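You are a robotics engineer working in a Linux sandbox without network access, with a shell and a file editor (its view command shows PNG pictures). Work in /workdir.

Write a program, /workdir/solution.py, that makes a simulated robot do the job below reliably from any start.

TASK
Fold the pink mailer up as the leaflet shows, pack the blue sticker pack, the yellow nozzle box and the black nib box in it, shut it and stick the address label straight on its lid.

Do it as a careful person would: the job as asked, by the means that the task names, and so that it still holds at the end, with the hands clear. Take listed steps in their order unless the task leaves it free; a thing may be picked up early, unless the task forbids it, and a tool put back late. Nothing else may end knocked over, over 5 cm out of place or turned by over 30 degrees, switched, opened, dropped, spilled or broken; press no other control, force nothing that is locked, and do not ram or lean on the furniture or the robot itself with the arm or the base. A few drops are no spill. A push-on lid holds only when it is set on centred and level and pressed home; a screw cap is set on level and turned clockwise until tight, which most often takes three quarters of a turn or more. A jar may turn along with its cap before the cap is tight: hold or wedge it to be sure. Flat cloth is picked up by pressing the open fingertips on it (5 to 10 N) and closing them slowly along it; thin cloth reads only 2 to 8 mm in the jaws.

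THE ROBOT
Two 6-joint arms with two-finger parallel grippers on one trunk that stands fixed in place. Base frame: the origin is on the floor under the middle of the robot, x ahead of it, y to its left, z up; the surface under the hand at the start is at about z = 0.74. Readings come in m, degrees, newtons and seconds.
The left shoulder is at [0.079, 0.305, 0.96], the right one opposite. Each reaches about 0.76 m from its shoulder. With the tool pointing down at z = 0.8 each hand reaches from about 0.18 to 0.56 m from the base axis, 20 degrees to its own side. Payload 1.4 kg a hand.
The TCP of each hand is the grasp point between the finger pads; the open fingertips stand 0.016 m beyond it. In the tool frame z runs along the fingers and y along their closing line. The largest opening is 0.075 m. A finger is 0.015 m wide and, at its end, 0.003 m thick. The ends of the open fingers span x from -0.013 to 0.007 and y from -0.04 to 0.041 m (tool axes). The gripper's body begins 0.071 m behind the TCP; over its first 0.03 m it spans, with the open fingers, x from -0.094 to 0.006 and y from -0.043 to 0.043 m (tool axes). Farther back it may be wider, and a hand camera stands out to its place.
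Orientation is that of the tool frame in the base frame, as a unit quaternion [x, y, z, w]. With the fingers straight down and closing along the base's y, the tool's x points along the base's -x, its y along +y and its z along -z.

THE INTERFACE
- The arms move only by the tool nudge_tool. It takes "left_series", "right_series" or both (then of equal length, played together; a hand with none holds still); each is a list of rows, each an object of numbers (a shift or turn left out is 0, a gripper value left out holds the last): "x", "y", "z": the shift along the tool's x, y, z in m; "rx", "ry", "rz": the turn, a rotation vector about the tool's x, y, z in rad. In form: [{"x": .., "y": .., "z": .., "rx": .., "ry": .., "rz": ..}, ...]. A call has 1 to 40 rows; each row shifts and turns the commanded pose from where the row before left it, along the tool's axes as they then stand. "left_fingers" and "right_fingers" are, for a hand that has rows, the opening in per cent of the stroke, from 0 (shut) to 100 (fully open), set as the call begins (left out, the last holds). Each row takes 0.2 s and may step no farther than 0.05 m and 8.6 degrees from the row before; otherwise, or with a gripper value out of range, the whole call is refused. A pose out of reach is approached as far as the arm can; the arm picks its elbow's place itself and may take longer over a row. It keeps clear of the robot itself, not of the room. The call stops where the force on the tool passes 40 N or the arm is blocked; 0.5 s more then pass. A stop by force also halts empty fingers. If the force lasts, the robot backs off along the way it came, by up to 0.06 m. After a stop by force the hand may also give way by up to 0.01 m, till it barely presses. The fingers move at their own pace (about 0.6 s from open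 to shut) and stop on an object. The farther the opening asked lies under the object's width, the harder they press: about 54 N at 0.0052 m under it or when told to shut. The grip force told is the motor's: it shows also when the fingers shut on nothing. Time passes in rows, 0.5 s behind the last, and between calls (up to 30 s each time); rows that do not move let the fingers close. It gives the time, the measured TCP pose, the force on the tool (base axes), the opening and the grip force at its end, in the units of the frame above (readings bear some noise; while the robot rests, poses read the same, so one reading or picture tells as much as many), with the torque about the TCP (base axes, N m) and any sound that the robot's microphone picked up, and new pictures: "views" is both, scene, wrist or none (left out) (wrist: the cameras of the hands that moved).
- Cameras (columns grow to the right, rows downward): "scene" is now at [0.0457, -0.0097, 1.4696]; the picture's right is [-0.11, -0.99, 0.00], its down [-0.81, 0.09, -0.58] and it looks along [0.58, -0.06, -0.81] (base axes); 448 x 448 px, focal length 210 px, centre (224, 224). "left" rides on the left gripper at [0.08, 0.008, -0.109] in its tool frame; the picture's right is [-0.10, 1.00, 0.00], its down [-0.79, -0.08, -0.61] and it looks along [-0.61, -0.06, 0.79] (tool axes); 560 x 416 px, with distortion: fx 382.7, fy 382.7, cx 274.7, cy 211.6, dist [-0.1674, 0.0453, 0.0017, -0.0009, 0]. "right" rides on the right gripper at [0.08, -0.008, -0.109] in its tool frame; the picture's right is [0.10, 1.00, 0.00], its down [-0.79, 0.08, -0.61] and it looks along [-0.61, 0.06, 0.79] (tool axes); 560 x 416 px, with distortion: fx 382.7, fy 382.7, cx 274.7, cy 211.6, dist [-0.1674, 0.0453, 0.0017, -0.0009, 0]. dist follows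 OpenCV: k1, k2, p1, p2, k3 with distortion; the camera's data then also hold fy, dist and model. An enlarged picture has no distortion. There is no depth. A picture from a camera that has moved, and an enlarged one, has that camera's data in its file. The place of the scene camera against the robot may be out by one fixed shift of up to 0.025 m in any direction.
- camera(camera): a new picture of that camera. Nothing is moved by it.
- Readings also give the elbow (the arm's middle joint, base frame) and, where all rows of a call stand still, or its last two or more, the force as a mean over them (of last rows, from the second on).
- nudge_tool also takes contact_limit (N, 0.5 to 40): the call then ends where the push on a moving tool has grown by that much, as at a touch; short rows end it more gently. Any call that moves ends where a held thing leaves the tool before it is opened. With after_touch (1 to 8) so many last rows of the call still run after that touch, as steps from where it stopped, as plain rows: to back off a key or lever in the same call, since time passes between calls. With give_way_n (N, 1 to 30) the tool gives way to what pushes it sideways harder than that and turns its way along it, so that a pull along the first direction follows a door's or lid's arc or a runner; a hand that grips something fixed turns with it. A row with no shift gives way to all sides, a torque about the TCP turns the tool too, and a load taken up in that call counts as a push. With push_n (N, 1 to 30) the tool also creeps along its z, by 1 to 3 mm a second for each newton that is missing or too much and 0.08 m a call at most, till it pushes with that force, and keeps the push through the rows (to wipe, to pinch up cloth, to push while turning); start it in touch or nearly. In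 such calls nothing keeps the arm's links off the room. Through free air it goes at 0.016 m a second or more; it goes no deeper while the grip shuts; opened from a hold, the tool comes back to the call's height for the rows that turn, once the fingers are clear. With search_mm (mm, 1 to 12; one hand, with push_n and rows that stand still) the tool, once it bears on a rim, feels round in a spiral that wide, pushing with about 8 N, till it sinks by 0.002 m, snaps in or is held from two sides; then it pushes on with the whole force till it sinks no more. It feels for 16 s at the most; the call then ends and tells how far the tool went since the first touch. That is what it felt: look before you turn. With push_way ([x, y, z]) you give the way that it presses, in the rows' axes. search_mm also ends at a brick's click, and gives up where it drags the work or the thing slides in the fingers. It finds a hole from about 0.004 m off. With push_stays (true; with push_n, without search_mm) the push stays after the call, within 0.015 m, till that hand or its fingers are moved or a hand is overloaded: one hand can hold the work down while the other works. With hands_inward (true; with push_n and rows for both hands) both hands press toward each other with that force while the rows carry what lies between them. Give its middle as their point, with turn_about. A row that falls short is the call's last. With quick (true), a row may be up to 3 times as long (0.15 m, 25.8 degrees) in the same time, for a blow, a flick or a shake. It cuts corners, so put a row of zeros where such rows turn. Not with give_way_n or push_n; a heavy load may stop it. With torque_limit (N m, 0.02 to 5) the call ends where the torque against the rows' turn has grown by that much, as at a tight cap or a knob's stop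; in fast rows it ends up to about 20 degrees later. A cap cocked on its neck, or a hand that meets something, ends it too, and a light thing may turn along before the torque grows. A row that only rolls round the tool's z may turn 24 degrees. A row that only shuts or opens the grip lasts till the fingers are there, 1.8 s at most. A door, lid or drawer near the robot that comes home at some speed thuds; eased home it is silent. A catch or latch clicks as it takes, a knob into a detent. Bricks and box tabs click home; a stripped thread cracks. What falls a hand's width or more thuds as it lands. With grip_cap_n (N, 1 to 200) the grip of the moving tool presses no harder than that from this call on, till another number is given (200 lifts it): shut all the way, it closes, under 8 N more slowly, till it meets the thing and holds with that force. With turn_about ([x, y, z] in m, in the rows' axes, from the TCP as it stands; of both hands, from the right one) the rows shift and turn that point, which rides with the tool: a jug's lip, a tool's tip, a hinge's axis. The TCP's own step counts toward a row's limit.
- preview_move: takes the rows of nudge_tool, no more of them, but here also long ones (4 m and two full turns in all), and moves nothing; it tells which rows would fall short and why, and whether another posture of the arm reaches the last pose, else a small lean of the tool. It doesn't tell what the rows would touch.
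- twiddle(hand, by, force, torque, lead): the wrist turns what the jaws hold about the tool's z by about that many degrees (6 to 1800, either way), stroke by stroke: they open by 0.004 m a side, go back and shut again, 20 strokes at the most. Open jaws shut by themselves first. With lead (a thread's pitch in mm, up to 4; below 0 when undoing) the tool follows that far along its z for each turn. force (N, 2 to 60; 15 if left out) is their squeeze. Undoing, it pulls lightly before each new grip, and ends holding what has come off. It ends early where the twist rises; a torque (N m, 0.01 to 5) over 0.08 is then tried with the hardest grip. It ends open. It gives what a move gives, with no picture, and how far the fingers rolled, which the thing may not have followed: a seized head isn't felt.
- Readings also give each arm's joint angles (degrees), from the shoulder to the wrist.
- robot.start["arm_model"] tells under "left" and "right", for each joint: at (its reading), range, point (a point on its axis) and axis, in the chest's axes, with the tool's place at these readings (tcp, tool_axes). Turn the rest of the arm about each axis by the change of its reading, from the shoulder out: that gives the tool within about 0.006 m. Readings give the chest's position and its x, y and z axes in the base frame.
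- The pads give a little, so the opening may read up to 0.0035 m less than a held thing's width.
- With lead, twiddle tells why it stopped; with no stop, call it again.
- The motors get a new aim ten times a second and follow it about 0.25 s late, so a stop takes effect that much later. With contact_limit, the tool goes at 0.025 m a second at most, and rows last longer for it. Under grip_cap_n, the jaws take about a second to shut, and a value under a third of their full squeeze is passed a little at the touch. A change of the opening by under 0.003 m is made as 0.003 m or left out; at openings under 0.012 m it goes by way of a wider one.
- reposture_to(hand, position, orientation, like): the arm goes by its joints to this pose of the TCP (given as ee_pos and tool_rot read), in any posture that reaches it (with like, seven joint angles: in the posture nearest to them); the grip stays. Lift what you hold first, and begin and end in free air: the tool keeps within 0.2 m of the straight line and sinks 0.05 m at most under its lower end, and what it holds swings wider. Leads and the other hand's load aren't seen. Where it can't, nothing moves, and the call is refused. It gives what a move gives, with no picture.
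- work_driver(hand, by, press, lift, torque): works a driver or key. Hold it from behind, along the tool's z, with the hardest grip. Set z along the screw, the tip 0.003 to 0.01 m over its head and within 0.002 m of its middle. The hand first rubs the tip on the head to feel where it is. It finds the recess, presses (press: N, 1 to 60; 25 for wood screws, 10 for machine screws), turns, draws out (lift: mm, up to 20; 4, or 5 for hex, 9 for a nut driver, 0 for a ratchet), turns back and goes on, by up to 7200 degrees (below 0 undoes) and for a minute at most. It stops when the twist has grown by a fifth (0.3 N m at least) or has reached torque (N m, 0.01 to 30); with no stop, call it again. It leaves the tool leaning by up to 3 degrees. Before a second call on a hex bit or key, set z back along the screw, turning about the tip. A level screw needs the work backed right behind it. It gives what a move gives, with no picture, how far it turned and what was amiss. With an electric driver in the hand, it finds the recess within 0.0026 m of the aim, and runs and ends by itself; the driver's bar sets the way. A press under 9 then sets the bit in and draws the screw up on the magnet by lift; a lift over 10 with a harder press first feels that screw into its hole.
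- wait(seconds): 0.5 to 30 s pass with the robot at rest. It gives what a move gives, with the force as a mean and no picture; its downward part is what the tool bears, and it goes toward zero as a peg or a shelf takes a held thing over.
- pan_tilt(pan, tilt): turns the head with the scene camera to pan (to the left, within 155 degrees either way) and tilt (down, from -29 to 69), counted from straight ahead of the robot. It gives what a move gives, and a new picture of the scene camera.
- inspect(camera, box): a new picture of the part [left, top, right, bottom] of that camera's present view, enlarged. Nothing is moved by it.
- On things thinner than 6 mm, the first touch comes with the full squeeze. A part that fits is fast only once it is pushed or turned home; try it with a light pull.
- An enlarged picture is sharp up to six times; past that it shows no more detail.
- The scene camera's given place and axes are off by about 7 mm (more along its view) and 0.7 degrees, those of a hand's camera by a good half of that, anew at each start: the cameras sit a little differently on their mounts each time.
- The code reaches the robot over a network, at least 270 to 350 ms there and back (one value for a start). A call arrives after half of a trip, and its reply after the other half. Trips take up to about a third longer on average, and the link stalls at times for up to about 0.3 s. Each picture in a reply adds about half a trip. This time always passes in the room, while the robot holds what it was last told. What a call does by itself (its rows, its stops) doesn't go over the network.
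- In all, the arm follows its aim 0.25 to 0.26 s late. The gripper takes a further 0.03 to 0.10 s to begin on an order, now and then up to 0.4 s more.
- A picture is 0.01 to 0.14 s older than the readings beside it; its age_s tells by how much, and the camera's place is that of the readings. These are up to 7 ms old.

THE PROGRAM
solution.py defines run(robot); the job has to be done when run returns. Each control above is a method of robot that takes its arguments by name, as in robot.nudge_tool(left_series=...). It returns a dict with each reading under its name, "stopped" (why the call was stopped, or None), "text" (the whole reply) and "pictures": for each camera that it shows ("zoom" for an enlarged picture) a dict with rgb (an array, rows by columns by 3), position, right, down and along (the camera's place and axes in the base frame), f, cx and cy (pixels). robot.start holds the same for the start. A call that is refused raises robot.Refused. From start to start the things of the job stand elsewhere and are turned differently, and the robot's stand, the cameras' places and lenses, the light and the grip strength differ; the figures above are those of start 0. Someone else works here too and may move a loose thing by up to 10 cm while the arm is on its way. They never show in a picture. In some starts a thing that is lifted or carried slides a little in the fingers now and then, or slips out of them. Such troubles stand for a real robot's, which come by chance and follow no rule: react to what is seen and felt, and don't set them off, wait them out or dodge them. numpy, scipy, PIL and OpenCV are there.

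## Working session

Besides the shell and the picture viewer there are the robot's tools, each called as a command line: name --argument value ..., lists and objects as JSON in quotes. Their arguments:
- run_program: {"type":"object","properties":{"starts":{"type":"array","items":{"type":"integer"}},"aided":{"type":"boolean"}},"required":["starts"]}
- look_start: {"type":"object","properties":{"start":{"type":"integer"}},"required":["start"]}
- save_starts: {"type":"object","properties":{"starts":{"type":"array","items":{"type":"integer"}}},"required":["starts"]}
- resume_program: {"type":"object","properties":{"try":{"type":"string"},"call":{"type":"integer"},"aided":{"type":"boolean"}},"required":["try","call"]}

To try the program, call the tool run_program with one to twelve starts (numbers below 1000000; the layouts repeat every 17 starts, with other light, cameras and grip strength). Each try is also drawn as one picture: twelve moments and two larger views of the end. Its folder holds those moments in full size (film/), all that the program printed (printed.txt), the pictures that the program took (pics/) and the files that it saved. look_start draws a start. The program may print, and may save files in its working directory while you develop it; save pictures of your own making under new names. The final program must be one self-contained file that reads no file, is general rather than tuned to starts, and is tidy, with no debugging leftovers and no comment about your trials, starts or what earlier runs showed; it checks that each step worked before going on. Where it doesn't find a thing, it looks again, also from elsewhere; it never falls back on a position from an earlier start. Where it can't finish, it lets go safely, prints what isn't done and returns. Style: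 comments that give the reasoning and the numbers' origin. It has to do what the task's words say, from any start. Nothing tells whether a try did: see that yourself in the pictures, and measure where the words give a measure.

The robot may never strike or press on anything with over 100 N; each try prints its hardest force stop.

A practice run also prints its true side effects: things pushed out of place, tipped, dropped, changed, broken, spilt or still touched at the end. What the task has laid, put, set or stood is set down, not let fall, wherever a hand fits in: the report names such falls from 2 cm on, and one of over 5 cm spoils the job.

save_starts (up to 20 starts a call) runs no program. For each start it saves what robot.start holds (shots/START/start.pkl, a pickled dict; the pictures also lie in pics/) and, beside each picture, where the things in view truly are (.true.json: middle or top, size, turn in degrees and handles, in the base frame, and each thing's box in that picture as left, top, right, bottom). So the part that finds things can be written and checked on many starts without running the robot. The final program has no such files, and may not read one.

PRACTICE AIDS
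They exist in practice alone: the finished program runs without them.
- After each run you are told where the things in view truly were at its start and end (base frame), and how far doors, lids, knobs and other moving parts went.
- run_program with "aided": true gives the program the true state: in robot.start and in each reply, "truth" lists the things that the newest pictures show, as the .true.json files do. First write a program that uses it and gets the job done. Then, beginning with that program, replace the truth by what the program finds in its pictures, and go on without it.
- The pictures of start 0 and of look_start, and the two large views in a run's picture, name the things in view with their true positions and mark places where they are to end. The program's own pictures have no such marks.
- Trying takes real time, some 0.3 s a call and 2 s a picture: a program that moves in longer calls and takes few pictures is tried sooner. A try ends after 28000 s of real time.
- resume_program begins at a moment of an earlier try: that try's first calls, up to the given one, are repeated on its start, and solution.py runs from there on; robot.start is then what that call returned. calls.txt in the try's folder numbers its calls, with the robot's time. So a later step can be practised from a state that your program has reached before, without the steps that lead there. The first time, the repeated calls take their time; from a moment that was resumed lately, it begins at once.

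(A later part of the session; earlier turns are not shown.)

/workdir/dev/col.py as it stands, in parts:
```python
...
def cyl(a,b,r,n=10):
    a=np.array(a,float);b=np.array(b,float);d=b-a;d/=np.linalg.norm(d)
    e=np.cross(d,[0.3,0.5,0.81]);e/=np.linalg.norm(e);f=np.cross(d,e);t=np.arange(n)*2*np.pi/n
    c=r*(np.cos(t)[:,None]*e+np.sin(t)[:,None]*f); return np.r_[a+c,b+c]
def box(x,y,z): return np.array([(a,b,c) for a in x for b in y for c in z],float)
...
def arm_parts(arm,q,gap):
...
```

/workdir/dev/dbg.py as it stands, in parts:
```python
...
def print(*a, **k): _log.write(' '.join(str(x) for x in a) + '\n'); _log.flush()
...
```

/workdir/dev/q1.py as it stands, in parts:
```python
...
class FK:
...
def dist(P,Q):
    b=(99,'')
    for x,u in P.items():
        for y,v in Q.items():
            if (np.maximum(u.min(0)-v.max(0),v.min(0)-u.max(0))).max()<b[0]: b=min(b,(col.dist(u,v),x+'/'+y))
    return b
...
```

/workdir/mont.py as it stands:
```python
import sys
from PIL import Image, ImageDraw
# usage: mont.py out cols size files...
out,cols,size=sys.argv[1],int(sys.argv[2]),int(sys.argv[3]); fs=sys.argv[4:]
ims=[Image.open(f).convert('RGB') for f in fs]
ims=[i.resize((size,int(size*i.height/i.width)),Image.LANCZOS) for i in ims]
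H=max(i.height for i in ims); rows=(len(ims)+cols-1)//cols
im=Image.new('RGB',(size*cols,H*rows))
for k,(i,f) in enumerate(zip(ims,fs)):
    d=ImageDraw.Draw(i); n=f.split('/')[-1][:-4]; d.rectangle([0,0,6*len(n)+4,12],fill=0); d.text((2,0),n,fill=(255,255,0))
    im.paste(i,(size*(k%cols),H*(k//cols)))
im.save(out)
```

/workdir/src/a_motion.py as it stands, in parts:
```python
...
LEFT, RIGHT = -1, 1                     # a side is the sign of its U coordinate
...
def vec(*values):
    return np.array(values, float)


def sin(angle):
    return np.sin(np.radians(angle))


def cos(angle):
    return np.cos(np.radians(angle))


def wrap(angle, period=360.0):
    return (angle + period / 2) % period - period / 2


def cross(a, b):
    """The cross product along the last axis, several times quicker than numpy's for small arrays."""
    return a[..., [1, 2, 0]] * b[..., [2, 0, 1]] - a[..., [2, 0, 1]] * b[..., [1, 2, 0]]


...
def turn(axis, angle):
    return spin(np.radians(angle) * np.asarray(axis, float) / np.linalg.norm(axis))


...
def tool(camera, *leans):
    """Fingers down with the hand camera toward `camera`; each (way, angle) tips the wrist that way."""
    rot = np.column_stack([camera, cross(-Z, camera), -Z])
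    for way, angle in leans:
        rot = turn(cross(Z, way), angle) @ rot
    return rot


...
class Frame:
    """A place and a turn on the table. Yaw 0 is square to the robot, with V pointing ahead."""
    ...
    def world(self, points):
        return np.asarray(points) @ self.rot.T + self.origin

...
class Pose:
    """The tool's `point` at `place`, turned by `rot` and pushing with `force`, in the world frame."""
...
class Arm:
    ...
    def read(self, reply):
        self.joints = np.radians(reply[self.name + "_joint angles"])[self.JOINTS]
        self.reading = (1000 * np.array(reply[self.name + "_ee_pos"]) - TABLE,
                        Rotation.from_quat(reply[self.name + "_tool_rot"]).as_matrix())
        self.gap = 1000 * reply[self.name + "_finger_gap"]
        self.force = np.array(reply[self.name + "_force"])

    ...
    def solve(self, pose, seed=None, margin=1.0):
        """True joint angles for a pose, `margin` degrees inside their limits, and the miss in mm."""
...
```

```bash
cd /workdir; sed -n '5,200p' runs/035_start9/log.txt | cut -c1-150
```

```text
== cal: call 8 t=19
target 200.0 [366. -68.   0.] 0
longer 0.3
longer -1.2
[14] dragged  |0,1 y3 t0
== drag: call 15 t=40
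[17] press r(-0,-102,1.5)F(1,-1,22)g75 
[18] shut r(-0,-101,1.4)F(0,-3,21)g62  |-0,-4 y0 t0
[19] 35 r(1,-69,1.8)F(-1,-1,22)g58 fW=35 |-0,-3 y0 t0
[21] rest fW=10 |-0,-3 y0 t0
[22] hop 
[24] hold l(-0,25,-1.1)F(-0,3,20)g0 
[27] 45 r(72,-116,37.2)F(0,-8,-1)g64 l(-1,22,-2.5)F(-1,5,20)g0 fW=40
[28] 78 r(70,-78,58.4)F(1,-6,3)g63 l(-1,22,-2.5)F(-2,4,21)g0 fW=78
[29] 128 r(69,-32,42.9)F(-0,-6,3)g63 l(-1,22,-2.5)F(-1,3,20)g0 fW=131
  !! 30 stopped in row 9 (right hand): the force on the tool passed its limit at 40 N 
[30] flat r(64,1,27.4)F(2,-0,11)g63 l(6,24,5.0)F(-0,0,4)g0 Lfe=-38 Rfe=-38 fW=149
[31] rest r(73,-88,91.1)F(0,-0,-2)g63 Lfe=-20 Rfe=-20 fW=79
== front: call 33 t=86
[35] wall held r(72,-62,44.5)F(-0,-0,1)g2 Lfe=-30 fW=89 |-4,2 y2 t0
[36] swept l(-71,-55,38.3)F(1,3,-2)g52 r(72,-62,44.5)F(0,-1,1)g2 Lfe=-20 |-3,2 y1 t0
[37] clamped l(-68,-65,37.5)F(0,0,-0)g28 r(72,-62,44.5)F(0,-0,1)g2  |-3,2 y1 t0
[40] ear l(-65,-65,94.3)F(1,0,-1)g52 fW=79 |-3,2 y1 t0
== fearL: call 41 t=105
[43] wall held l(-71,-64,46.2)F(2,1,2)g2 fW=90
[44] swept r(71,-49,35.1)F(-0,5,-2)g53 l(-71,-64,46.2)F(2,2,2)g2 Rfe=-17
[45] clamped r(69,-59,35.5)F(0,0,0)g30 l(-71,-64,46.2)F(1,1,2)g2 
[48] ear r(68,-60,92.8)F(1,0,-1)g52 fW=79
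== fearR: call 49 t=121
[50] hop 
[52] hold r(39,45,0.9)F(4,2,22)g0 
[54] touch l(-170,90,0.1)F(-3,-2,10)g64 
[55] 22 l(-152,91,18.1)F(-7,-1,-2)g64 r(39,44,1.0)F(5,1,22)g0 Lbe=15
[56] top l(-133,92,48.8)F(-2,7,5)g64 r(39,45,1.0)F(5,0,22)g0 Lbe=50
[59] 45 l(-151,88,28.8)F(-1,1,-1)g64 r(39,45,1.0)F(4,0,22)g0 Lbe=26
[60] 78 l(-131,88,43.8)F(-8,-7,3)g64 r(39,45,1.0)F(3,-1,21)g0 Lbe=54
[61] 128 l(-86,89,30.3)F(-5,-5,1)g64 r(39,45,1.0)F(3,0,22)g0 Lbe=113
[62] flat l(-72,89,5.2)F(-4,-1,19)g64 r(39,45,0.8)F(4,0,23)g0 Lbe=172
[63] rest l(-129,90,95.4)F(-1,-1,-2)g64 Lbe=95
== bearL: call 65 t=157
[66] hop  |2,-0 y0 t0
[68] hold l(-41,35,-0.2)F(-3,0,25)g0  |2,-0 y0 t0
[70] touch r(168,93,-0.5)F(0,5,12)g63  |2,-0 y0 t0
[71] 22 r(155,93,17.8)F(5,7,-2)g64 l(-41,35,0.0)F(-3,-0,24)g0 Rbe=16 |2,1 y0 t0
[72] top r(139,93,44.8)F(6,1,3)g64 l(-41,35,0.0)F(-2,-1,25)g0 Rbe=47 |2,1 y0 t0
[75] 45 r(149,97,28.2)F(0,2,-1)g64 l(-41,35,0.1)F(-3,-0,26)g0 Rbe=35 |2,1 y0 t0
[76] 78 r(118,95,43.8)F(0,4,0)g64 l(-41,35,0.1)F(-3,-0,25)g0 Rbe=70 |2,1 y0 t0
[77] 128 r(83,95,34.0)F(1,1,2)g64 l(-41,35,0.1)F(-2,-1,26)g0 Rbe=121 |2,1 y0 t0
[78] flat r(67,94,6.9)F(2,-2,14)g63 l(-41,36,0.1)F(-4,-1,25)g0 Rbe=172 |2,1 y0 t0
[79] rest r(128,95,93.6)F(0,-3,-1)g64 Rbe=95 |2,1 y0 t0
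== bearR: call 81 t=190
[82] hop  |-2,0 y0 t0
[84] hold r(21,-9,-2.6)F(5,-1,29)g0  |-3,0 y0 t0
[86] touch l(-258,0,0.3)F(-1,-1,8)g64  |-3,0 y0 t0
[87] 22 l(-246,0,20.5)F(-7,-0,-2)g65 r(21,-9,-2.4)F(5,-1,31)g0 Lbe=91 Li=5 Lo=2 Lt=5 |-3,0 y0 t0
[88] top l(-220,1,55.8)F(-7,-1,2)g65 r(21,-9,-2.4)F(5,-2,30)g0 Li=36 Lo=-0 Lt=18 |-3,0 y0 t0
[92] before l(-259,0,12.7)F(-0,3,-0)g0 Li=14 Lt=4 |-3,0 y0 t0
[93] 60 l(-169,-2,100.3)F(-2,-1,-1)g0 r(21,-9,-2.3)F(5,-2,29)g0 Li=42 Lo=30 Lt=20 |-3,0 y0 t0
[94] 110 l(-69,-2,94.7)F(-3,-2,2)g0 r(21,-9,-2.3)F(5,-2,31)g0 Li=59 Lo=71 Lt=33 fW=76 |-3,0 y0 t0
[95] rest l(-201,-2,159.5)F(-0,-0,-3)g0 Li=28 Lo=32 Lt=13 |-3,0 y0 t0
[97] hop 
[99] hold l(-19,-12,0.9)F(-3,-2,27)g0 
[101] touch r(257,2,-0.7)F(2,2,8)g64  |2,-0 y0 t0
[102] 22 r(249,1,17.9)F(7,5,-2)g65 l(-19,-12,1.0)F(-3,-0,25)g0 Ri=5 Ro=2 Rt=5 |2,-0 y0 t0
[103] top r(225,2,55.1)F(8,-2,5)g65 l(-19,-12,1.0)F(-3,-1,26)g0 Ri=34 Ro=-0 Rt=16
[107] before r(257,4,9.4)F(-0,1,2)g0 Ri=12 Rt=1 |2,1 y0 t0
[108] 60 r(170,2,98.3)F(2,0,-0)g0 l(-19,-12,1.1)F(-2,-1,26)g0 Ri=55 Ro=25 Rt=17 |2,1 y0 t0
[109] 110 r(69,1,95.0)F(2,-1,3)g0 l(-19,-12,1.1)F(-3,-2,26)g0 Rfe=-20 Ri=76 Ro=69 |2,1 y0 t0
[110] rest r(201,0,160.4)F(0,1,-1)g0 Ri=37 Ro=31 Rt=6 |2,1 y0 t0
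== sides: call 112 t=265
[115] ear held r(101,102,36.8)F(0,-2,1)g2 Lo=30 Rbe=91 Ro=30
[116] swung r(101,77,52.2)F(-1,1,6)g2 bW=32 |2,-0 y0 t0
[118] ear held l(-100,75,50.6)F(2,1,0)g2 
[121] swung l(-100,53,51.3)F(3,2,3)g2 bW=57 |-2,-2 y-1 t0
[123] ear held r(101,59,53.5)F(-0,-0,2)g2 
[126] swung r(98,35,42.8)F(-0,0,5)g2 bW=92 |0,2 y2 t0
== back: call 128 t=293
[129] ready l(-233,-22,80.6)F(-0,-1,4)g70 r(99,29,41.9)F(-0,-0,5)g2 
[130] up l(-83,-22,106.0)F(-4,-1,2)g70 r(107,29,42.0)F(4,0,6)g2 Li=46 Lo=66 Lt=25 Rbe=99 |16,-6 y3 t0
[131] L l(-56,-20,76.6)F(-2,-1,4)g70 r(106,29,42.0)F(4,2,5)g2 Li=77 Lo=72 Lt=35 |16,-6 y4 t0
[133] 35 l(-98,-17,34.2)F(-2,-1,3)g62 r(106,29,42.0)F(2,1,5)g2 Li=84 Lt=33 |16,-6 y4 t0
[134] 24 l(-90,-18,40.9)F(-10,-4,24)g59 r(107,29,41.9)F(4,1,4)g2 Lbe=93 Li=107 Lo=75 Lt=10 |16,-6 y3 t0
  !! 135 stopped in row 3 (left hand): the force on the tool passed its limit at 46 N 
[135] 12 l(-68,-16,57.0)F(-8,-5,17)g56 r(110,31,43.4)F(3,0,3)g2  |19,-6 y3 t0
  !! 136 stopped in row 4 (left hand): the force on the tool passed its limit at 59 N 
[136] 0 l(-64,-14,59.5)F(-5,-2,16)g55 r(115,31,43.4)F(3,0,4)g2 Lbe=96 Lfe=-22 Li=109 Lo=76 Lt=9 Rbe=101 |23,-5 y2 t0
[137] squeezed l(-64,-13,59.7)F(-8,-2,18)g41 r(115,32,43.4)F(3,1,3)g2 Lbe=92 Lfe=-24 Li=129 Lo=82 Lt=-10 |24,-4 y2 t0
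== rollL: call 139 t=314
[140] let go l(-76,-3,63.0)F(-6,-1,12)g29 r(92,32,43.4)F(0,1,1)g40 Lbe=90 Lfe=-20 Li=132 Lo=84 |17,-0 y-1 t1
[141] ready r(226,-18,75.0)F(-1,-3,2)g70 l(-76,-2,63.0)F(-3,-1,14)g23 Li=142 Lo=87 Lt=-16 fW=68 |17,-0 y-1 t1
[142] up r(78,-18,111.2)F(-1,-4,2)g70 l(-76,-2,63.1)F(-4,-1,14)g21 Li=148 Lt=-21 Rbe=94 Ri=54 Ro=86 Rt=10 |17,-0 y-1 t1
[143] L r(66,-9,70.2)F(12,-2,10)g69 l(-77,-1,63.2)F(-4,-2,13)g20 Li=152 Lo=89 Rbe=102 Ri=88 Ro=91 Rt=16 |16,1 y-1 t1
  !! 145 stopped in row 3 (right hand): the held thing left the tool; the commanded pose is now the measured one
[145] 35 r(97,-5,41.4)F(1,0,0)g62 l(-75,0,65.6)F(-2,-0,5)g17 Li=154 Lt=-20 Rbe=98 Ri=104 |17,2 y0 t2
  !! 146 stopped in row 2 (right hand): the held thing left the tool; the commanded pose is now the measured one
[146] 24 r(98,-14,34.6)F(2,0,-0)g44 l(-82,0,64.4)F(-1,-1,2)g12 Lfe=-15 Li=138 Lt=21 Rbe=93 Rfe=-18 Ri=125 Ro=88 Rt=15 |14,-4 y-4 t1
[147] 12 r(114,-16,27.7)F(4,-4,3)g28 l(-83,0,64.1)F(-1,1,4)g11 Lt=23 Rbe=90 Ri=138 Ro=90 Rt=18 |13,-5 y-4 t1
[148] 0 r(112,-16,30.7)F(3,2,1)g14 l(-84,0,64.1)F(-1,-1,4)g11 Li=136 Lt=26 Ri=128 Rt=45 |12,-4 y-4 t1
[149] squeezed r(113,-15,30.6)F(3,1,0)g8 l(-85,-0,63.6)F(-1,-0,5)g11 Lfe=-13 Lt=27 Ri=124 Rt=55 |11,-3 y-4 t1
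== rollR: call 153 t=341
```

```bash
cd /workdir; for s in 0 11 14; do echo "=== $s"; awk '/== drag/{f=1} /== fearL/{f=0} f' runs/035_start$s/log.txt | cut -c1-150; done
```

```text
=== 0
== drag: call 15 t=41
[17] press l(-1,-103,0.3)F(-1,-2,26)g75 
  !! 18 stopped in row 1 (left hand): the force on the tool passed its limit at 40 N 
[18] shut l(-2,-101,3.1)F(1,-0,4)g68  |-1,-2 y0 t0
[19] 35 l(-3,-68,2.0)F(2,1,25)g70  |-1,-2 y0 t0
[21] rest  |-1,-2 y0 t0
[22] hop 
[24] hold r(-0,24,0.4)F(0,2,20)g0 
[27] 45 l(-62,-84,40.5)F(1,-1,-2)g63 r(0,22,-0.0)F(2,2,18)g0  |-0,2 y-1 t0
[28] 78 l(-66,-58,58.3)F(-1,-3,1)g63 r(0,22,-0.0)F(-0,3,20)g0  |-0,2 y-1 t0
[29] 128 l(-71,-17,40.5)F(-1,-3,1)g63 r(0,22,-0.0)F(1,3,18)g0  |-0,2 y-1 t0
[30] flat l(-76,-18,2.8)F(-5,0,24)g63 r(1,22,-0.2)F(1,2,19)g0  |-0,2 y-1 t0
[31] rest l(-70,-90,94.5)F(-0,0,-3)g63  |-0,2 y-1 t0
== front: call 33 t=86
[35] wall held r(70,-65,51.1)F(-0,1,0)g0 
[36] swept l(-67,-53,38.4)F(1,2,-1)g51 r(70,-65,51.1)F(-1,1,-0)g0 
[37] clamped l(-65,-63,39.0)F(1,1,1)g28 r(70,-65,51.1)F(-1,0,0)g0 
[40] ear l(-63,-61,94.8)F(1,0,-1)g52 
=== 11
== drag: call 15 t=40
[17] press l(-1,-103,1.0)F(1,-5,27)g74 
[18] shut l(-2,-103,0.5)F(3,-2,26)g71 
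[19] 35 l(-1,-66,2.0)F(1,1,24)g67 fW=34
[21] rest fW=11
[22] hop 
[24] hold r(-1,24,-1.4)F(0,1,22)g0 
[27] 45 l(-72,-116,38.1)F(-3,-12,0)g64 r(-0,21,-2.4)F(-0,4,19)g0 fW=41
[28] 78 l(-72,-85,58.3)F(-2,-8,2)g63 r(-0,21,-2.4)F(2,2,21)g0 fW=73
[29] 128 l(-72,-32,43.4)F(0,-7,2)g63 r(-0,21,-2.4)F(2,3,19)g0 fW=132
  !! 30 stopped in row 8 (left hand): the force on the tool passed its limit at 42 N 
[30] flat l(-70,6,30.4)F(-2,1,12)g63 r(-6,23,4.5)F(2,0,4)g0 Lfe=-41 Rfe=-41 fW=150
[31] rest l(-71,-89,91.4)F(-0,-0,-3)g63 Lfe=-19 Rfe=-19 fW=79
== front: call 33 t=86
[35] wall held r(71,-66,45.9)F(0,1,0)g3 Lfe=-25 fW=90 |3,0 y1 t0
[36] swept l(-69,-52,36.0)F(0,2,-1)g51 r(71,-66,45.9)F(-0,1,0)g3 Lfe=-17 |3,0 y1 t0
[37] clamped l(-66,-62,36.6)F(1,-0,0)g25 r(71,-66,45.9)F(0,-0,0)g3  |3,0 y1 t0
[40] ear l(-66,-62,94.0)F(-1,0,-1)g52 fW=79 |3,0 y1 t0
=== 14
== drag: call 15 t=40
[17] press l(-1,-103,1.9)F(1,-6,27)g74 
[18] shut l(-1,-99,1.0)F(2,-2,26)g63 
[19] 35 l(1,-66,3.3)F(2,1,25)g59 fW=35
[21] rest fW=10
[22] hop 
[24] hold r(0,24,-1.3)F(1,2,22)g0 
[27] 45 l(-70,-114,39.0)F(-1,-11,0)g64 r(1,21,-2.0)F(2,5,21)g0 fW=42
[28] 78 l(-70,-77,59.4)F(-0,-5,-0)g63 r(1,21,-1.9)F(3,4,21)g0 fW=79
[29] 128 l(-69,-31,45.4)F(3,-1,1)g63 r(1,21,-1.9)F(3,3,22)g0 fW=130
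  !! 30 stopped in row 10 (left hand): the force on the tool passed its limit at 42 N 
[30] flat l(-64,4,27.3)F(-2,0,10)g63 r(-4,23,4.1)F(0,0,3)g0 Lfe=-54 Rfe=-54 fW=153
[31] rest l(-74,-90,91.4)F(-1,1,-2)g63 Lfe=-29 Rfe=-29 fW=81
== front: call 33 t=87
[35] wall held r(71,-64,46.8)F(-1,-0,2)g3 fW=90 |2,2 y0 t0
[36] swept l(-71,-52,36.1)F(1,4,-2)g52 r(71,-64,46.8)F(-0,0,0)g3 Lfe=-21 |2,2 y0 t0
[37] clamped l(-69,-62,35.9)F(0,2,-2)g27 r(71,-64,46.8)F(-0,-1,-0)g3  |2,2 y0 t0
[40] ear l(-69,-65,93.3)F(-1,1,-2)g52 fW=81 |2,2 y0 t0
```

```bash
cd /workdir; for s in 0 11 14; do grep -E "target|longer|dragged" runs/035_start$s/log.txt | tr '\n' ';'; echo; done; ls -la --time-style=full-iso runs/035_start9 | awk '{print $7,$9}' | cut -c1-8,19- | sort | sed -n '2,30p' | tr '\n' ' '; python3 dev/calls.py runs/035_start0 17 18 l | cut -c1-220; grep -n "def choose_place" -A38 src/c_eyes.py; python3 mont.py pics/m.png 3 420 runs/035_start9/v_02*.png runs/035_start9/v_07*.png runs/035_start9/v_08*.png runs/035_start9/v_09*.png runs/035_start9/v_12*.png runs/035_start9/v_13*.png
```

```text
target 209.0 [366.  -2.   0.] 0;longer -0.2;longer 2.3;[14] dragged  |-5,1 y-2 t0;
target 218.0 [374.  58.   0.] 0;longer 0.4;longer -0.3;[14] dragged  |-2,0 y-1 t0;
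target 263.0 [366.  -2.   0.] 0;longer 0.9;longer 0.5;[14] dragged  |-2,2 y-2 t0;
00:00:00 calls.txt 00:00:00 film.png 22:57:16 solution.py 22:57:17 .. 22:57:17 printed.txt 22:59:44 v_01_drag.png 23:02:22 v_02_front.png 23:03:38 v_03_fearL.png 23:04:32 v_04_fearR.png 23:06:34 v_05_bearL.png 23:08:39 v_06_bearR.png 23:13:54 v_07_sides.png 23:15:10 v_08_back.png 23:15:37 v_09_L.png 23:16:18 v_10_rolled.png 23:16:21 v_11_rollL.png 23:17:02 v_12_L.png 23:17:43 v_13_rolled.png 23:17:57 log.txt 23:17:57 v_14_rollR.png 23:17:59 calls.pkl 23:17:59 keep.pkl 23:17:59 pics 23:17:59 v_15_end.png 23:18:25 . 23:18:25 film 303:def choose_place(view, box):
304-    """The table's front edge, and the frame in which the blank and the hands have most room to work."""
305-    scale, corner = 3, vec(140, -650)
306-    pink, light = (view.plan(image, 0, corner, (750, 1300), scale) for image in (view.pink, view.light))
307-    free = cv2.morphologyEx(((pink < GREEN) | (pink > PINK)).astype(np.uint8), cv2.MORPH_OPEN, np.ones((5, 5)))
308-    edge = corner[0] + scale * np.median(free[:, 80:-80].argmax(0))
309-    for _, _, _, outline in PANELS.values():
310-        cv2.fillConvexPoly(free, np.rint((box.world(outline)[:, 1::-1] - corner[::-1]) / scale).astype(int), 1)
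311-    free[:int((edge - corner[0]) / scale) + 2] = 1
312-    taken = cv2.morphologyEx(1 - free, cv2.MORPH_OPEN, np.ones((7, 7)))
313-    # The dark feeder stands 75 mm high and is in the hands' way; the board of goods is low.
314-    tall = cv2.morphologyEx(taken * (light < 0.6 * np.median(light[pink < GREEN])), cv2.MORPH_OPEN, np.ones((13, 13)))
315-    rooms = [scale * (cv2.distanceTransform(1 - mask, cv2.DIST_L2, 3) - cv2.distanceTransform(mask, cv2.DIST_L2, 3))
316-             for mask in (taken, tall)]
317-    outline = np.array([point for _, point, _, crease in EDGES if crease is None][::4])
318-    hands = np.array([(s * u, v, 0) for s in NAME for u, v in ((290, -10), (295, 40), (295, 90), (215, 130), (215, 180))])
319-    tips = vec([-268, 0, 0], [268, 0, 0])
320-    # The hand that lifts the front wall has to stay 212 mm out, clear of the robot's mounting plate.
321-    # It needs table to stand on in front of the wall, or else the wall must overhang the table.
322-    depths = [x for x in range(366, 500, 4) if x - 135 > edge + 18 or edge - 42 < x - 135 < edge - 16]
323-
324-    def cost(frame):
325-        total = 0.1 * (frame.origin[0] - 350) + (frame.origin[1] / 50) ** 2 + (frame.yaw / 3) ** 2
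326-        for points, room, wanted in ((outline, rooms[0], 15), (tips, rooms[0], 25), (hands, rooms[1], 30)):
327-            gaps = map_coordinates(room, ((frame.world(points)[:, :2] - corner) / scale).T, order=1, mode="nearest")
328-            total += (np.maximum(0, wanted - gaps).max() / 3) ** 2
329-        return total
330-    return edge, min((Frame(x, y, yaw) for x in depths for y in range(-170, 131, 6) for yaw in (-8, -4, 0, 4, 8)), key=cost)Traceback (most recent call last):
  File "/workdir/dev/calls.py", line 4, in <module>
    run=sys.argv[1]; C=pickle.load(open(f'runs/{run}/calls.pkl','rb')); st=pickle.load(open(f'runs/{run}/keep.pkl','rb'))[1]
                                   ~~~~^^^^^^^^^^^^^^^^^^^^^^^^^^^^^^
FileNotFoundError: [Errno 2] No such file or directory: 'runs/runs/035_start0/calls.pkl'
```

View /workdir/pics/m.png

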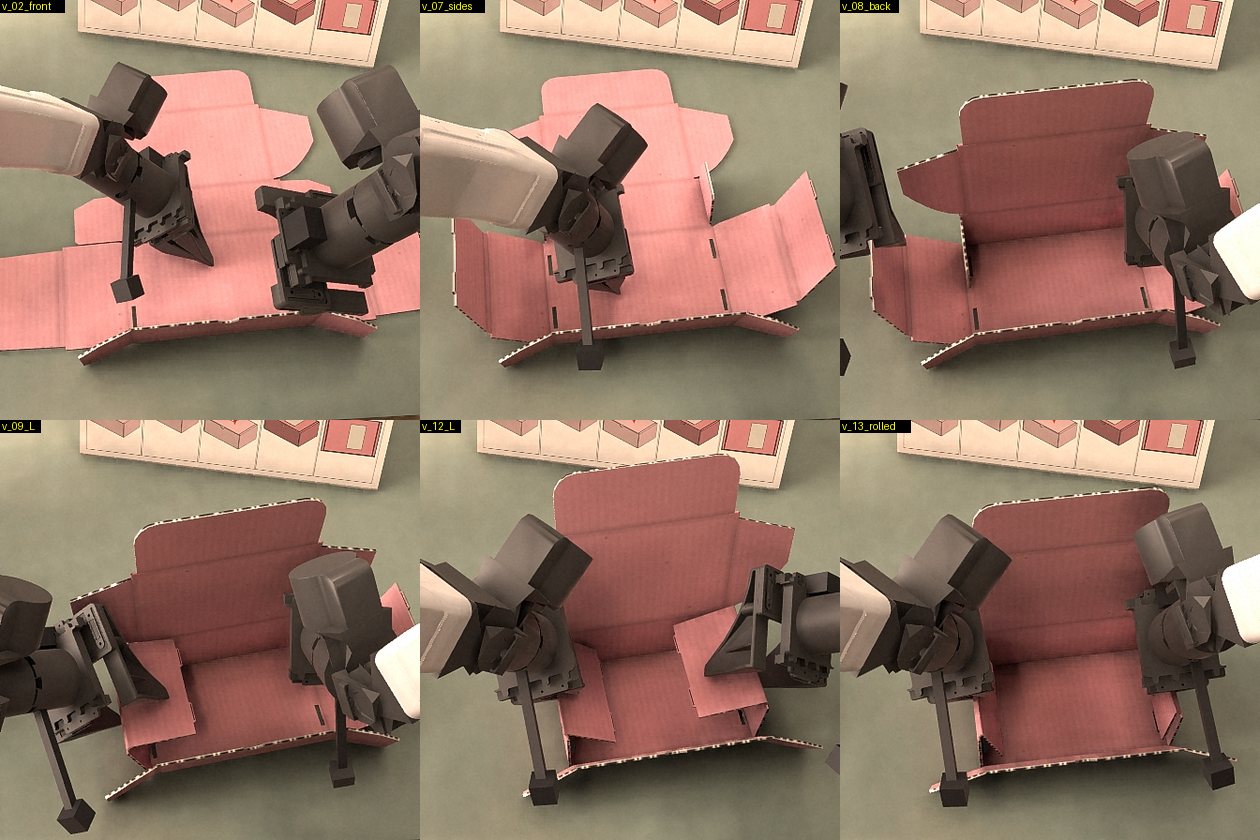

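```bash
cd /workdir; for r in 027 028 029 030 031 032 033 034 035; do n=$(ls -d runs/${r}_* | wc -l); for d in $(ls -d runs/${r}_* | head -1); do a=$(stat -c %Y $d/solution.py); b=$(stat -c %Y $d/log.txt); t=$(grep -o 't=[0-9]*' $d/log.txt | tail -1); echo $r n=$n real=$((b-a)) $t; done; done; python3 dev/calls.py 035_start0 16 19 l | cut -c1-220; nproc; uptime
```

```text
027 n=2 real=715 t=290
028 n=2 real=778 t=362
029 n=3 real=363 t=144
030 n=2 real=430 t=170
031 n=3 real=256 t=41
032 n=2 real=459 t=185
033 n=2 real=683 t=171
034 n=3 real=374 t=90
035 n=4 real=1164 t=338
16 l 17 tip [  -0.1 -101.3   12.7] cmd-read [ 0.1 -0.2 -3. ] [-0.2  0.2 -0.1] F [-1.   0.3  1.8] T [-0.1  0.2  0.2] g 75 z [-0.2 -2.2] 
17 l 11 tip [  -1.3 -103.     0.3] cmd-read [  6.2  -4.3 -14.8] [-1.5 -2.1  0.1] F [-0.5 -2.  26.5] T [ 4.8 -2.2 -1. ] g 75 z [ 0.3 -1.8] 
18 l 7 tip [ -1.5 -99.1   3.1] cmd-read [0. 0. 0.] [0. 0. 0.] F [ 0.5 -0.1  3.5] T [0.8 0.3 0. ] g 68 z [ 0.7 -2.6] stopped in row 1 (left hand): the force on the tool passed its limit at 40 N (the readings are from afte
19 l 23 tip [ -2.  -94.7  20.7] cmd-read [ 16.6  26.3 -28.1] [ 6.3 -5.4 -2.8] F [ 2.1  0.8 24.9] T [ 7.3 -1.  -0.8] g 70 z [-0.  33.1] 
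2
 23:37:57 up  6:33,  0 users,  load average: 0.07, 0.02, 0.00
```

```bash
cd /workdir; ls shots/0 shots/0/pics; python3 - <<'E'
import json,glob
d=json.load(open(glob.glob('shots/0/pics/*scene.true.json')[0]))
for t in (d if isinstance(d,list) else d['things']):
    if any(k in t['name'] for k in ('label','blue','inside','board')): print(t)
E
cat dev/lay2.py | head -20
```

```text
shots/0:
pics
start.pkl

shots/0/pics:
000_left.json
000_left.png
000_left.true.json
000_right.json
000_right.png
000_right.true.json
000_scene.json
000_scene.png
000_scene.true.json
{'name': 'blue sticker pack', 'centre': [0.459, -0.447, 0.756], 'size': [0.085, 0.052, 0.016], 'yaw': 165.0, 'tilt': 0, 'foot_top_z': [0.748, 0.764], 'box': [318, 230, 335, 251]}
{'name': 'pink mailer inside', 'top': [0.371, -0.046, 0.743], 'size': [0.162, 0.101], 'yaw': -120.0}
{'name': 'address label', 'centre': [0.432, 0.34, 0.815], 'size': [0.06, 0.09, 0.0], 'yaw': -102.0, 'tilt': 0, 'foot_top_z': [0.814, 0.816], 'box': [105, 244, 131, 269]}
{'name': 'label feeder', 'centre': [0.469, 0.331, 0.777], 'size': [0.12, 0.118, 0.075], 'yaw': -102.0, 'tilt': 0, 'foot_top_z': [0.74, 0.815], 'box': [102, 232, 150, 270]}
{'name': 'order goods board', 'centre': [0.459, -0.447, 0.744], 'size': [0.13, 0.25, 0.008], 'yaw': 165.0, 'tilt': 0, 'foot_top_z': [0.74, 0.748], 'box': [294, 226, 361, 261]}
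import sys,pickle,json,time
exec(open('src/a_motion.py').read()+open('src/b_mailer.py').read()+open('src/c_eyes.py').read())
tiles=[]
for n in range(17):
    s=pickle.load(open(f'shots/{n}/start.pkl','rb')); TT=json.load(open(f'shots/{n}/pics/000_scene.true.json'))['things']; T=TT[0]
    v=View(s['pictures']['scene']); f=find_blank(v); tf=Frame(T['centre'][0]*1000,T['centre'][1]*1000,T['yaw']+90)
    m=fit_mailer(Mailer(f,{}),[v],(1e-3,1e-6),50,reach=(15,10,8,6),backed_too=False)[0]
    v.shift_by(np.r_[tf.origin-m.box.origin,ZERO],v.place); fit_mailer(Mailer(tf,{}),[v],(15,.012),reach=(12,8,6,6),backed_too=False)
    k=3; im=v.plan(s['pictures']['scene']['rgb'],0,(100,-650),(850,1200),k).copy(); pk=v.plan(v.pink,0,(100,-650),(850,1200),k)
    free=(pk<GREEN)|(pk>PINK); e=[100+k*np.argmax(cv2.erode(free[:,j].astype('u1'),np.ones((5,1)),anchor=(0,0))) for j in range(80,330)]
    0 and print(n,'edge',np.percentile(e,[20,50]).round(),T['centre'][:2],T['yaw']+90,end=' | ' if n%2==0 else '\n')
    t0=time.time(); ed,tg=choose_place(v,tf); print('->',ed,tg.origin[:2],tg.yaw,round(time.time()-t0,1))
    px=lambda p:np.rint((p[:,1::-1]-[-650,100])/k).astype(int)
    for t in TT:
        if t['name'] in('label feeder','order goods board'):
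            cv2.polylines(im,[px(cv2.boxPoints(((t['centre'][0]*1e3,t['centre'][1]*1e3),(t['size'][0]*1e3,t['size'][1]*1e3),t['yaw'])))],True,(255,255,0),1)
    for p in PANELS.values(): cv2.polylines(im,[px(tg.world(p[3]))],True,(0,255,255),1)
    im=im[::-1,::-1].copy(); cv2.putText(im,str(n),(3,18),0,0.7,(255,255,255),2); tiles.append(im)
tiles+=[tiles[0]*0]*3
cv2.imwrite('pics/a.png',np.vstack([np.hstack(tiles[i*4:i*4+4]) for i in range(5)])[:,:,::-1])
```

```bash
cd /workdir; cat > dev/things.py <<'E'
import pickle,glob,json,numpy as np
# true start places of the things, from any start of each layout
T={}
for n in range(17):
    d={}
    for f in glob.glob(f'/workdir/shots/{n}/pics/*.true.json'):
        for t in json.load(open(f))['things']: d[t['name']]=t
    T[n]=d
def place(n,name):
    d=T[n]
    if name in d: return np.array(d[name]['centre'])*1000-[0,0,740],d[name]['yaw']
    if name=='address label':
        f=d['label feeder']; a=np.radians(f['yaw']-90); return np.array(f['centre'])*1000-[0,0,740-38]+38*np.array([np.cos(a),np.sin(a),0]),f['yaw']
E
cat > dev/q2.py <<'E'
exec(open('dev/q1.py').read().split("if __name__")[0]); from things import T,place
TRUNK={0:col.cyl((0,0,-700),(0,0,700),45),1:col.box((-50,140),(-420,420),(140,162))}
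def ok(side,pose,mg=4):
    a=A[side]
    for seed in (a.home,):
        q,m=a.solve(pose,seed,mg)
        if m<1: return q
for n in range(17):
    o=[]
    for g in ('blue sticker pack','yellow nozzle box','black nib box'):
        r=place(n,g)
        if r is None: o.append('?'); continue
        c,y=r; best=None
        for flip in (0,180):
            cam=turn(Z,y+flip)@U; w=cross(Z,cam)
            for ph in (24,31,38):
                for ps in (0,8,-8,16,-16):
                    rot=turn(cam,ps)@tool(cam,(cam,ph))
                    if all(ok(RIGHT,Pose(c*(U+V)+12*cam+h*Z,rot)) is not None for h in (11,50)):
                        k=(abs(ps),ph,wrap(y+flip)); best=min(best,k) if best else k
        o.append(f'({c[0]:.0f},{c[1]:.0f}) y{y:.0f} {best}')
    print(n,*o)
print('label')
def lrot(f,al,be):
    d=turn(Z,-al)@V; r=np.column_stack([cross(Z,d),Z,d]); r=np.column_stack([cross(Z,d),cross(d,cross(Z,d)),d])
    return f.rot@turn(U,-be)@r
for n in list(range(17))+[(366,-68),(366,-150),(374,58),(430,0)]:
    if type(n)==int:
        c,y=place(n,'address label'); f=Frame(c[0],c[1],y+90)
    else: c,y=n,-90; f=Frame(*n,0)
    o=[]
    for al,be in ((0,45),(0,30),(30,30),(45,25),(45,10),(60,20),(75,15)):
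        p=Pose(f.world(vec(-al/3,-33,75)),lrot(f,al,be)); q=ok(LEFT,p)
        if q is None: o.append('  -'); continue
        P=col.arm_parts(FK(A[LEFT]),q,20); P.pop('upper'); o.append('%3.0f'%dist(P,TRUNK)[0])
    print(n,f'({c[0]:.0f},{c[1]:.0f}) y{y+90:.0f}',*o)
E
python3 dev/q2.py
```

```text
0 (459,-447) y165 (0, 24, 165.0) (436,-529) y165 (0, 24, 165.0) (482,-366) y165 (0, 24, 165.0)
1 (301,-329) y-112 (0, 24, -112.0) (380,-361) y-112 (0, 24, -112.0) (222,-297) y-112 (0, 24, -112.0)
2 (437,-473) y1 (0, 24, -179.0) (436,-388) y1 (0, 24, -179.0) (438,-558) y1 (0, 24, -179.0)
3 (450,-428) y-102 (0, 24, -102.0) (533,-445) y-102 (0, 24, -102.0) (366,-411) y-102 (0, 24, -102.0)
4 (513,-386) y16 (0, 24, -164.0) (489,-305) y16 (0, 24, -164.0) (537,-468) y16 (0, 24, -164.0)
5 (557,-517) y-114 (8, 24, -114.0) (635,-552) y-114 None (479,-483) y-114 (0, 24, -114.0)
6 (400,-515) y98 (0, 24, 98.0) (316,-528) y98 (0, 24, 98.0) (485,-503) y98 (0, 24, 98.0)
7 (563,-487) y86 (0, 24, 86.0) (478,-480) y86 (0, 24, 86.0) (648,-494) y86 (16, 31, 86.0)
8 (483,-454) y150 (0, 24, 150.0) (441,-528) y150 (0, 24, 150.0) (525,-380) y150 (0, 24, 150.0)
9 (521,-464) y-101 (0, 24, -101.0) (605,-480) y-101 (16, 24, -101.0) (438,-447) y-101 (0, 24, -101.0)
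10 (405,-391) y125 (0, 24, 125.0) (336,-441) y125 (0, 24, 125.0) (474,-342) y125 (0, 24, 125.0)
11 (361,-365) y14 (0, 24, -166.0) (341,-282) y14 (0, 24, -166.0) (381,-447) y14 (0, 24, -166.0)
12 (416,-396) y-5 (0, 24, 175.0) (423,-312) y-5 (0, 24, 175.0) (408,-481) y-5 (0, 24, 175.0)
13 (414,-384) y103 (0, 24, 103.0) (332,-403) y103 (0, 24, 103.0) (497,-364) y103 (0, 24, 103.0)
14 (549,-402) y63 (0, 24, -117.0) (473,-364) y63 (0, 24, -117.0) (624,-441) y63 (8, 31, -117.0)
15 (455,-504) y-50 (0, 24, 130.0) (520,-449) y-50 (0, 24, 130.0) (390,-559) y-50 (0, 24, 130.0)
16 (521,-556) y-37 (0, 24, 143.0) (572,-488) y-37 (0, 24, 143.0) (470,-624) y-37 (0, 24, 143.0)
labelTraceback (most recent call last):
  File "/workdir/dev/q2.py", line 35, in <module>
    P=col.arm_parts(FK(A[LEFT]),q,20); P.pop('upper'); o.append('%3.0f'%dist(P,TRUNK)[0])
                                                                        ~~~~^^^^^^^^^
  File "<string>", line 16, in dist
TypeError: can only concatenate str (not "int") to str
```

```bash
cd /workdir; sed -i "s/TRUNK={0:/TRUNK={'a':/; s/,1:col.box/,'b':col.box/; s/^for n in range(17):/for n in range(0):/" dev/q2.py; python3 dev/q2.py; python3 - <<'E'
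import sys; sys.path.insert(0,'/workdir/dev')
import pickle,json,cv2,numpy as np
from things import T
ims=[]
for n in (0,3,9,12):
    s=pickle.load(open(f'/workdir/shots/{n}/start.pkl','rb')); b=[t for t in json.load(open(f'/workdir/shots/{n}/pics/000_left.true.json'))['things'] if t['name']=='label feeder']
    ims.append(cv2.resize(s['pictures']['left']['rgb'],(420,312)))
cv2.imwrite('/workdir/pics/m.png',np.hstack(ims[:3])[:,:,::-1])
E
```

```text
label
0 (432,340) y-12  83   -   -   -   -   -   -
1 (408,443) y12  77   -   -   -   -   -   -
2 (311,296) y17   -   -   -   -   -   -   -
3 (389,346) y5  60   -   -   -   -   -   -
4 (535,368) y4  99  99  99   -  92   -   -
5 (353,298) y12  37   -   -   -   -   -   -
6 (352,213) y-13   -   -   -   -   -   -   -
7 (404,274) y8  61  12   -   -   -   -   -
8 (472,309) y2  99  51  58   -   -   -   -
9 (372,330) y-16   -   -   -   -   -   -   -
10 (456,353) y-34   -   -   -   -   -   -   -
11 (469,410) y29  99  83  42  20   -  29   -
12 (473,385) y-28   -   -   -   -   -   -   -
13 (352,356) y0   -   -   -   -   -   -   -
14 (474,411) y-27   -   -   -   -   -   -   -
15 (374,286) y24  47  28   -   -   -   -   -
16 (437,241) y9  76  35   -   -   -   -   -
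(366, -68) (366,-68) y0  34   0   0   0   -   -   -
(366, -150) (366,-150) y0  40   0   0   0   -   -   -
(374, 58) (374,58) y0  29   0   0   -   -   -   -
(430, 0) (430,0) y0  63  33  12   -   -   -   -
```

View /workdir/pics/m.png

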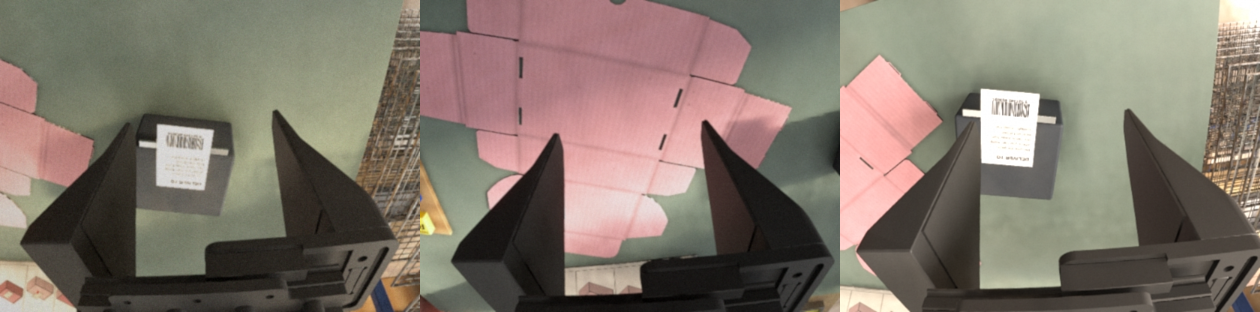

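```bash
cd /workdir; cat > dev/q3.py <<'E'
exec(open('dev/q1.py').read().split("if __name__")[0]); from things import T,place
TRUNK={'a':col.cyl((0,0,-700),(0,0,700),45),'b':col.box((-50,140),(-420,420),(140,162))}
def ok(side,pose,mg=4):
    a=A[side]; q,m=a.solve(pose,a.home,mg)
    if m<1: return q
def lrot(f,al,be,flip):
    d=turn(Z,-al)@V; r=np.column_stack([cross(Z,d),cross(d,cross(Z,d)),d])
    return f.rot@turn(U,-be)@r@turn(Z,180*flip)
opts=[(0,45),(0,55),(0,65),(15,50),(-15,50),(30,50),(-30,50)]
print(opts)
for n in list(range(17))+[(366,-68),(366,-150),(374,58),(366,130),(430,0)]:
    if type(n)==int:
        c,y=place(n,'address label'); f=Frame(c[0],c[1],y+90)
    else: c,y=n,-90; f=Frame(*n,0)
    o=[]
    for flip in (0,1):
      for al,be in opts:
        p=Pose(f.world(vec(0,-33,75)),lrot(f,al,be,flip)); q=ok(LEFT,p)
        if q is None: o.append('  -'); continue
        P=col.arm_parts(FK(A[LEFT]),q,20); P.pop('upper'); o.append('%3.0f'%dist(P,TRUNK)[0])
      o.append('|')
    print('%10s'%str(n),f'({c[0]:.0f},{c[1]:4.0f}) y{y+90:3.0f}',*o)
E
python3 dev/q3.py
```

```text
[(0, 45), (0, 55), (0, 65), (15, 50), (-15, 50), (30, 50), (-30, 50)]
         0 (432, 340) y-12  83  99  99   -  87   -  78 |  99  99  99  99  99  73  93 |
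         1 (408, 443) y 12  77  99  99  95  66   -  99 |  73  99  75  65  95  72  97 |
         2 (311, 296) y 17   -  20  42   -  15   -  23 |   -   -  30   -   -   -   - |
         3 (389, 346) y  5  60  93  99  76  71  67  82 |  59  90  99  73  74  77  69 |
         4 (535, 368) y  4  99  99  99  99  99  99  81 |  99  99  99  62  99  78  99 |
         5 (353, 298) y 12  37  60  82   -  52   -  58 |   -  61  74   -  52  31   - |
         6 (352, 213) y-13   -  56  67   -  30  49  15 |   -  50  62  45  45  56   - |
         7 (404, 274) y  8  61  94  99  79  85  70  91 |  61  98  99  79  76  79   - |
         8 (472, 309) y  2  99  99  99  99  99  99  99 |  99  99  99  99  99  99  99 |
         9 (372, 330) y-16   -  62  91   -   -   -  38 |  50  68  93  61  61  66   - |
        10 (456, 353) y-34   -   -   -   -   -   -   - |  64  99  99  91  99  99  99 |
        11 (469, 410) y 29  99  99  99  99  99  99  83 |  99  99  99  99  99  79   - |
        12 (473, 385) y-28   -   -   -   -   -   -   - |  69  99  99  97  99  99  99 |
        13 (352, 356) y  0   -  62  83  50   -   -  49 |  34  61  84  56   -  59   - |
        14 (474, 411) y-27   -   -   -   -   -   -   - |  76  99  99  99  99  99  96 |
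        15 (374, 286) y 24  47  64  89  59  60   -  66 |   -   -   -   -   -   -   - |
        16 (437, 241) y  9  76  99  99  99  99  92  99 |  81  99  99  95   -  95   - |
(366, -68) (366, -68) y  0  34  61  67  48  53  43   - |   -   -   -   -   -   -   - |
(366, -150) (366,-150) y  0  40  61  83  54   -  49   - |   -   -   -   -   -   -   - |
 (374, 58) (374,  58) y  0  29  61  63  54  52  58  60 |   -   -   -   -   -  50   - |
(366, 130) (366, 130) y  0  31  61  70  52  46  56  60 |   -   -   -  58   -  50   - |
  (430, 0) (430,   0) y  0  63  62  99  76  99  67  71 |   -   -   -   -   -   -   - |
```

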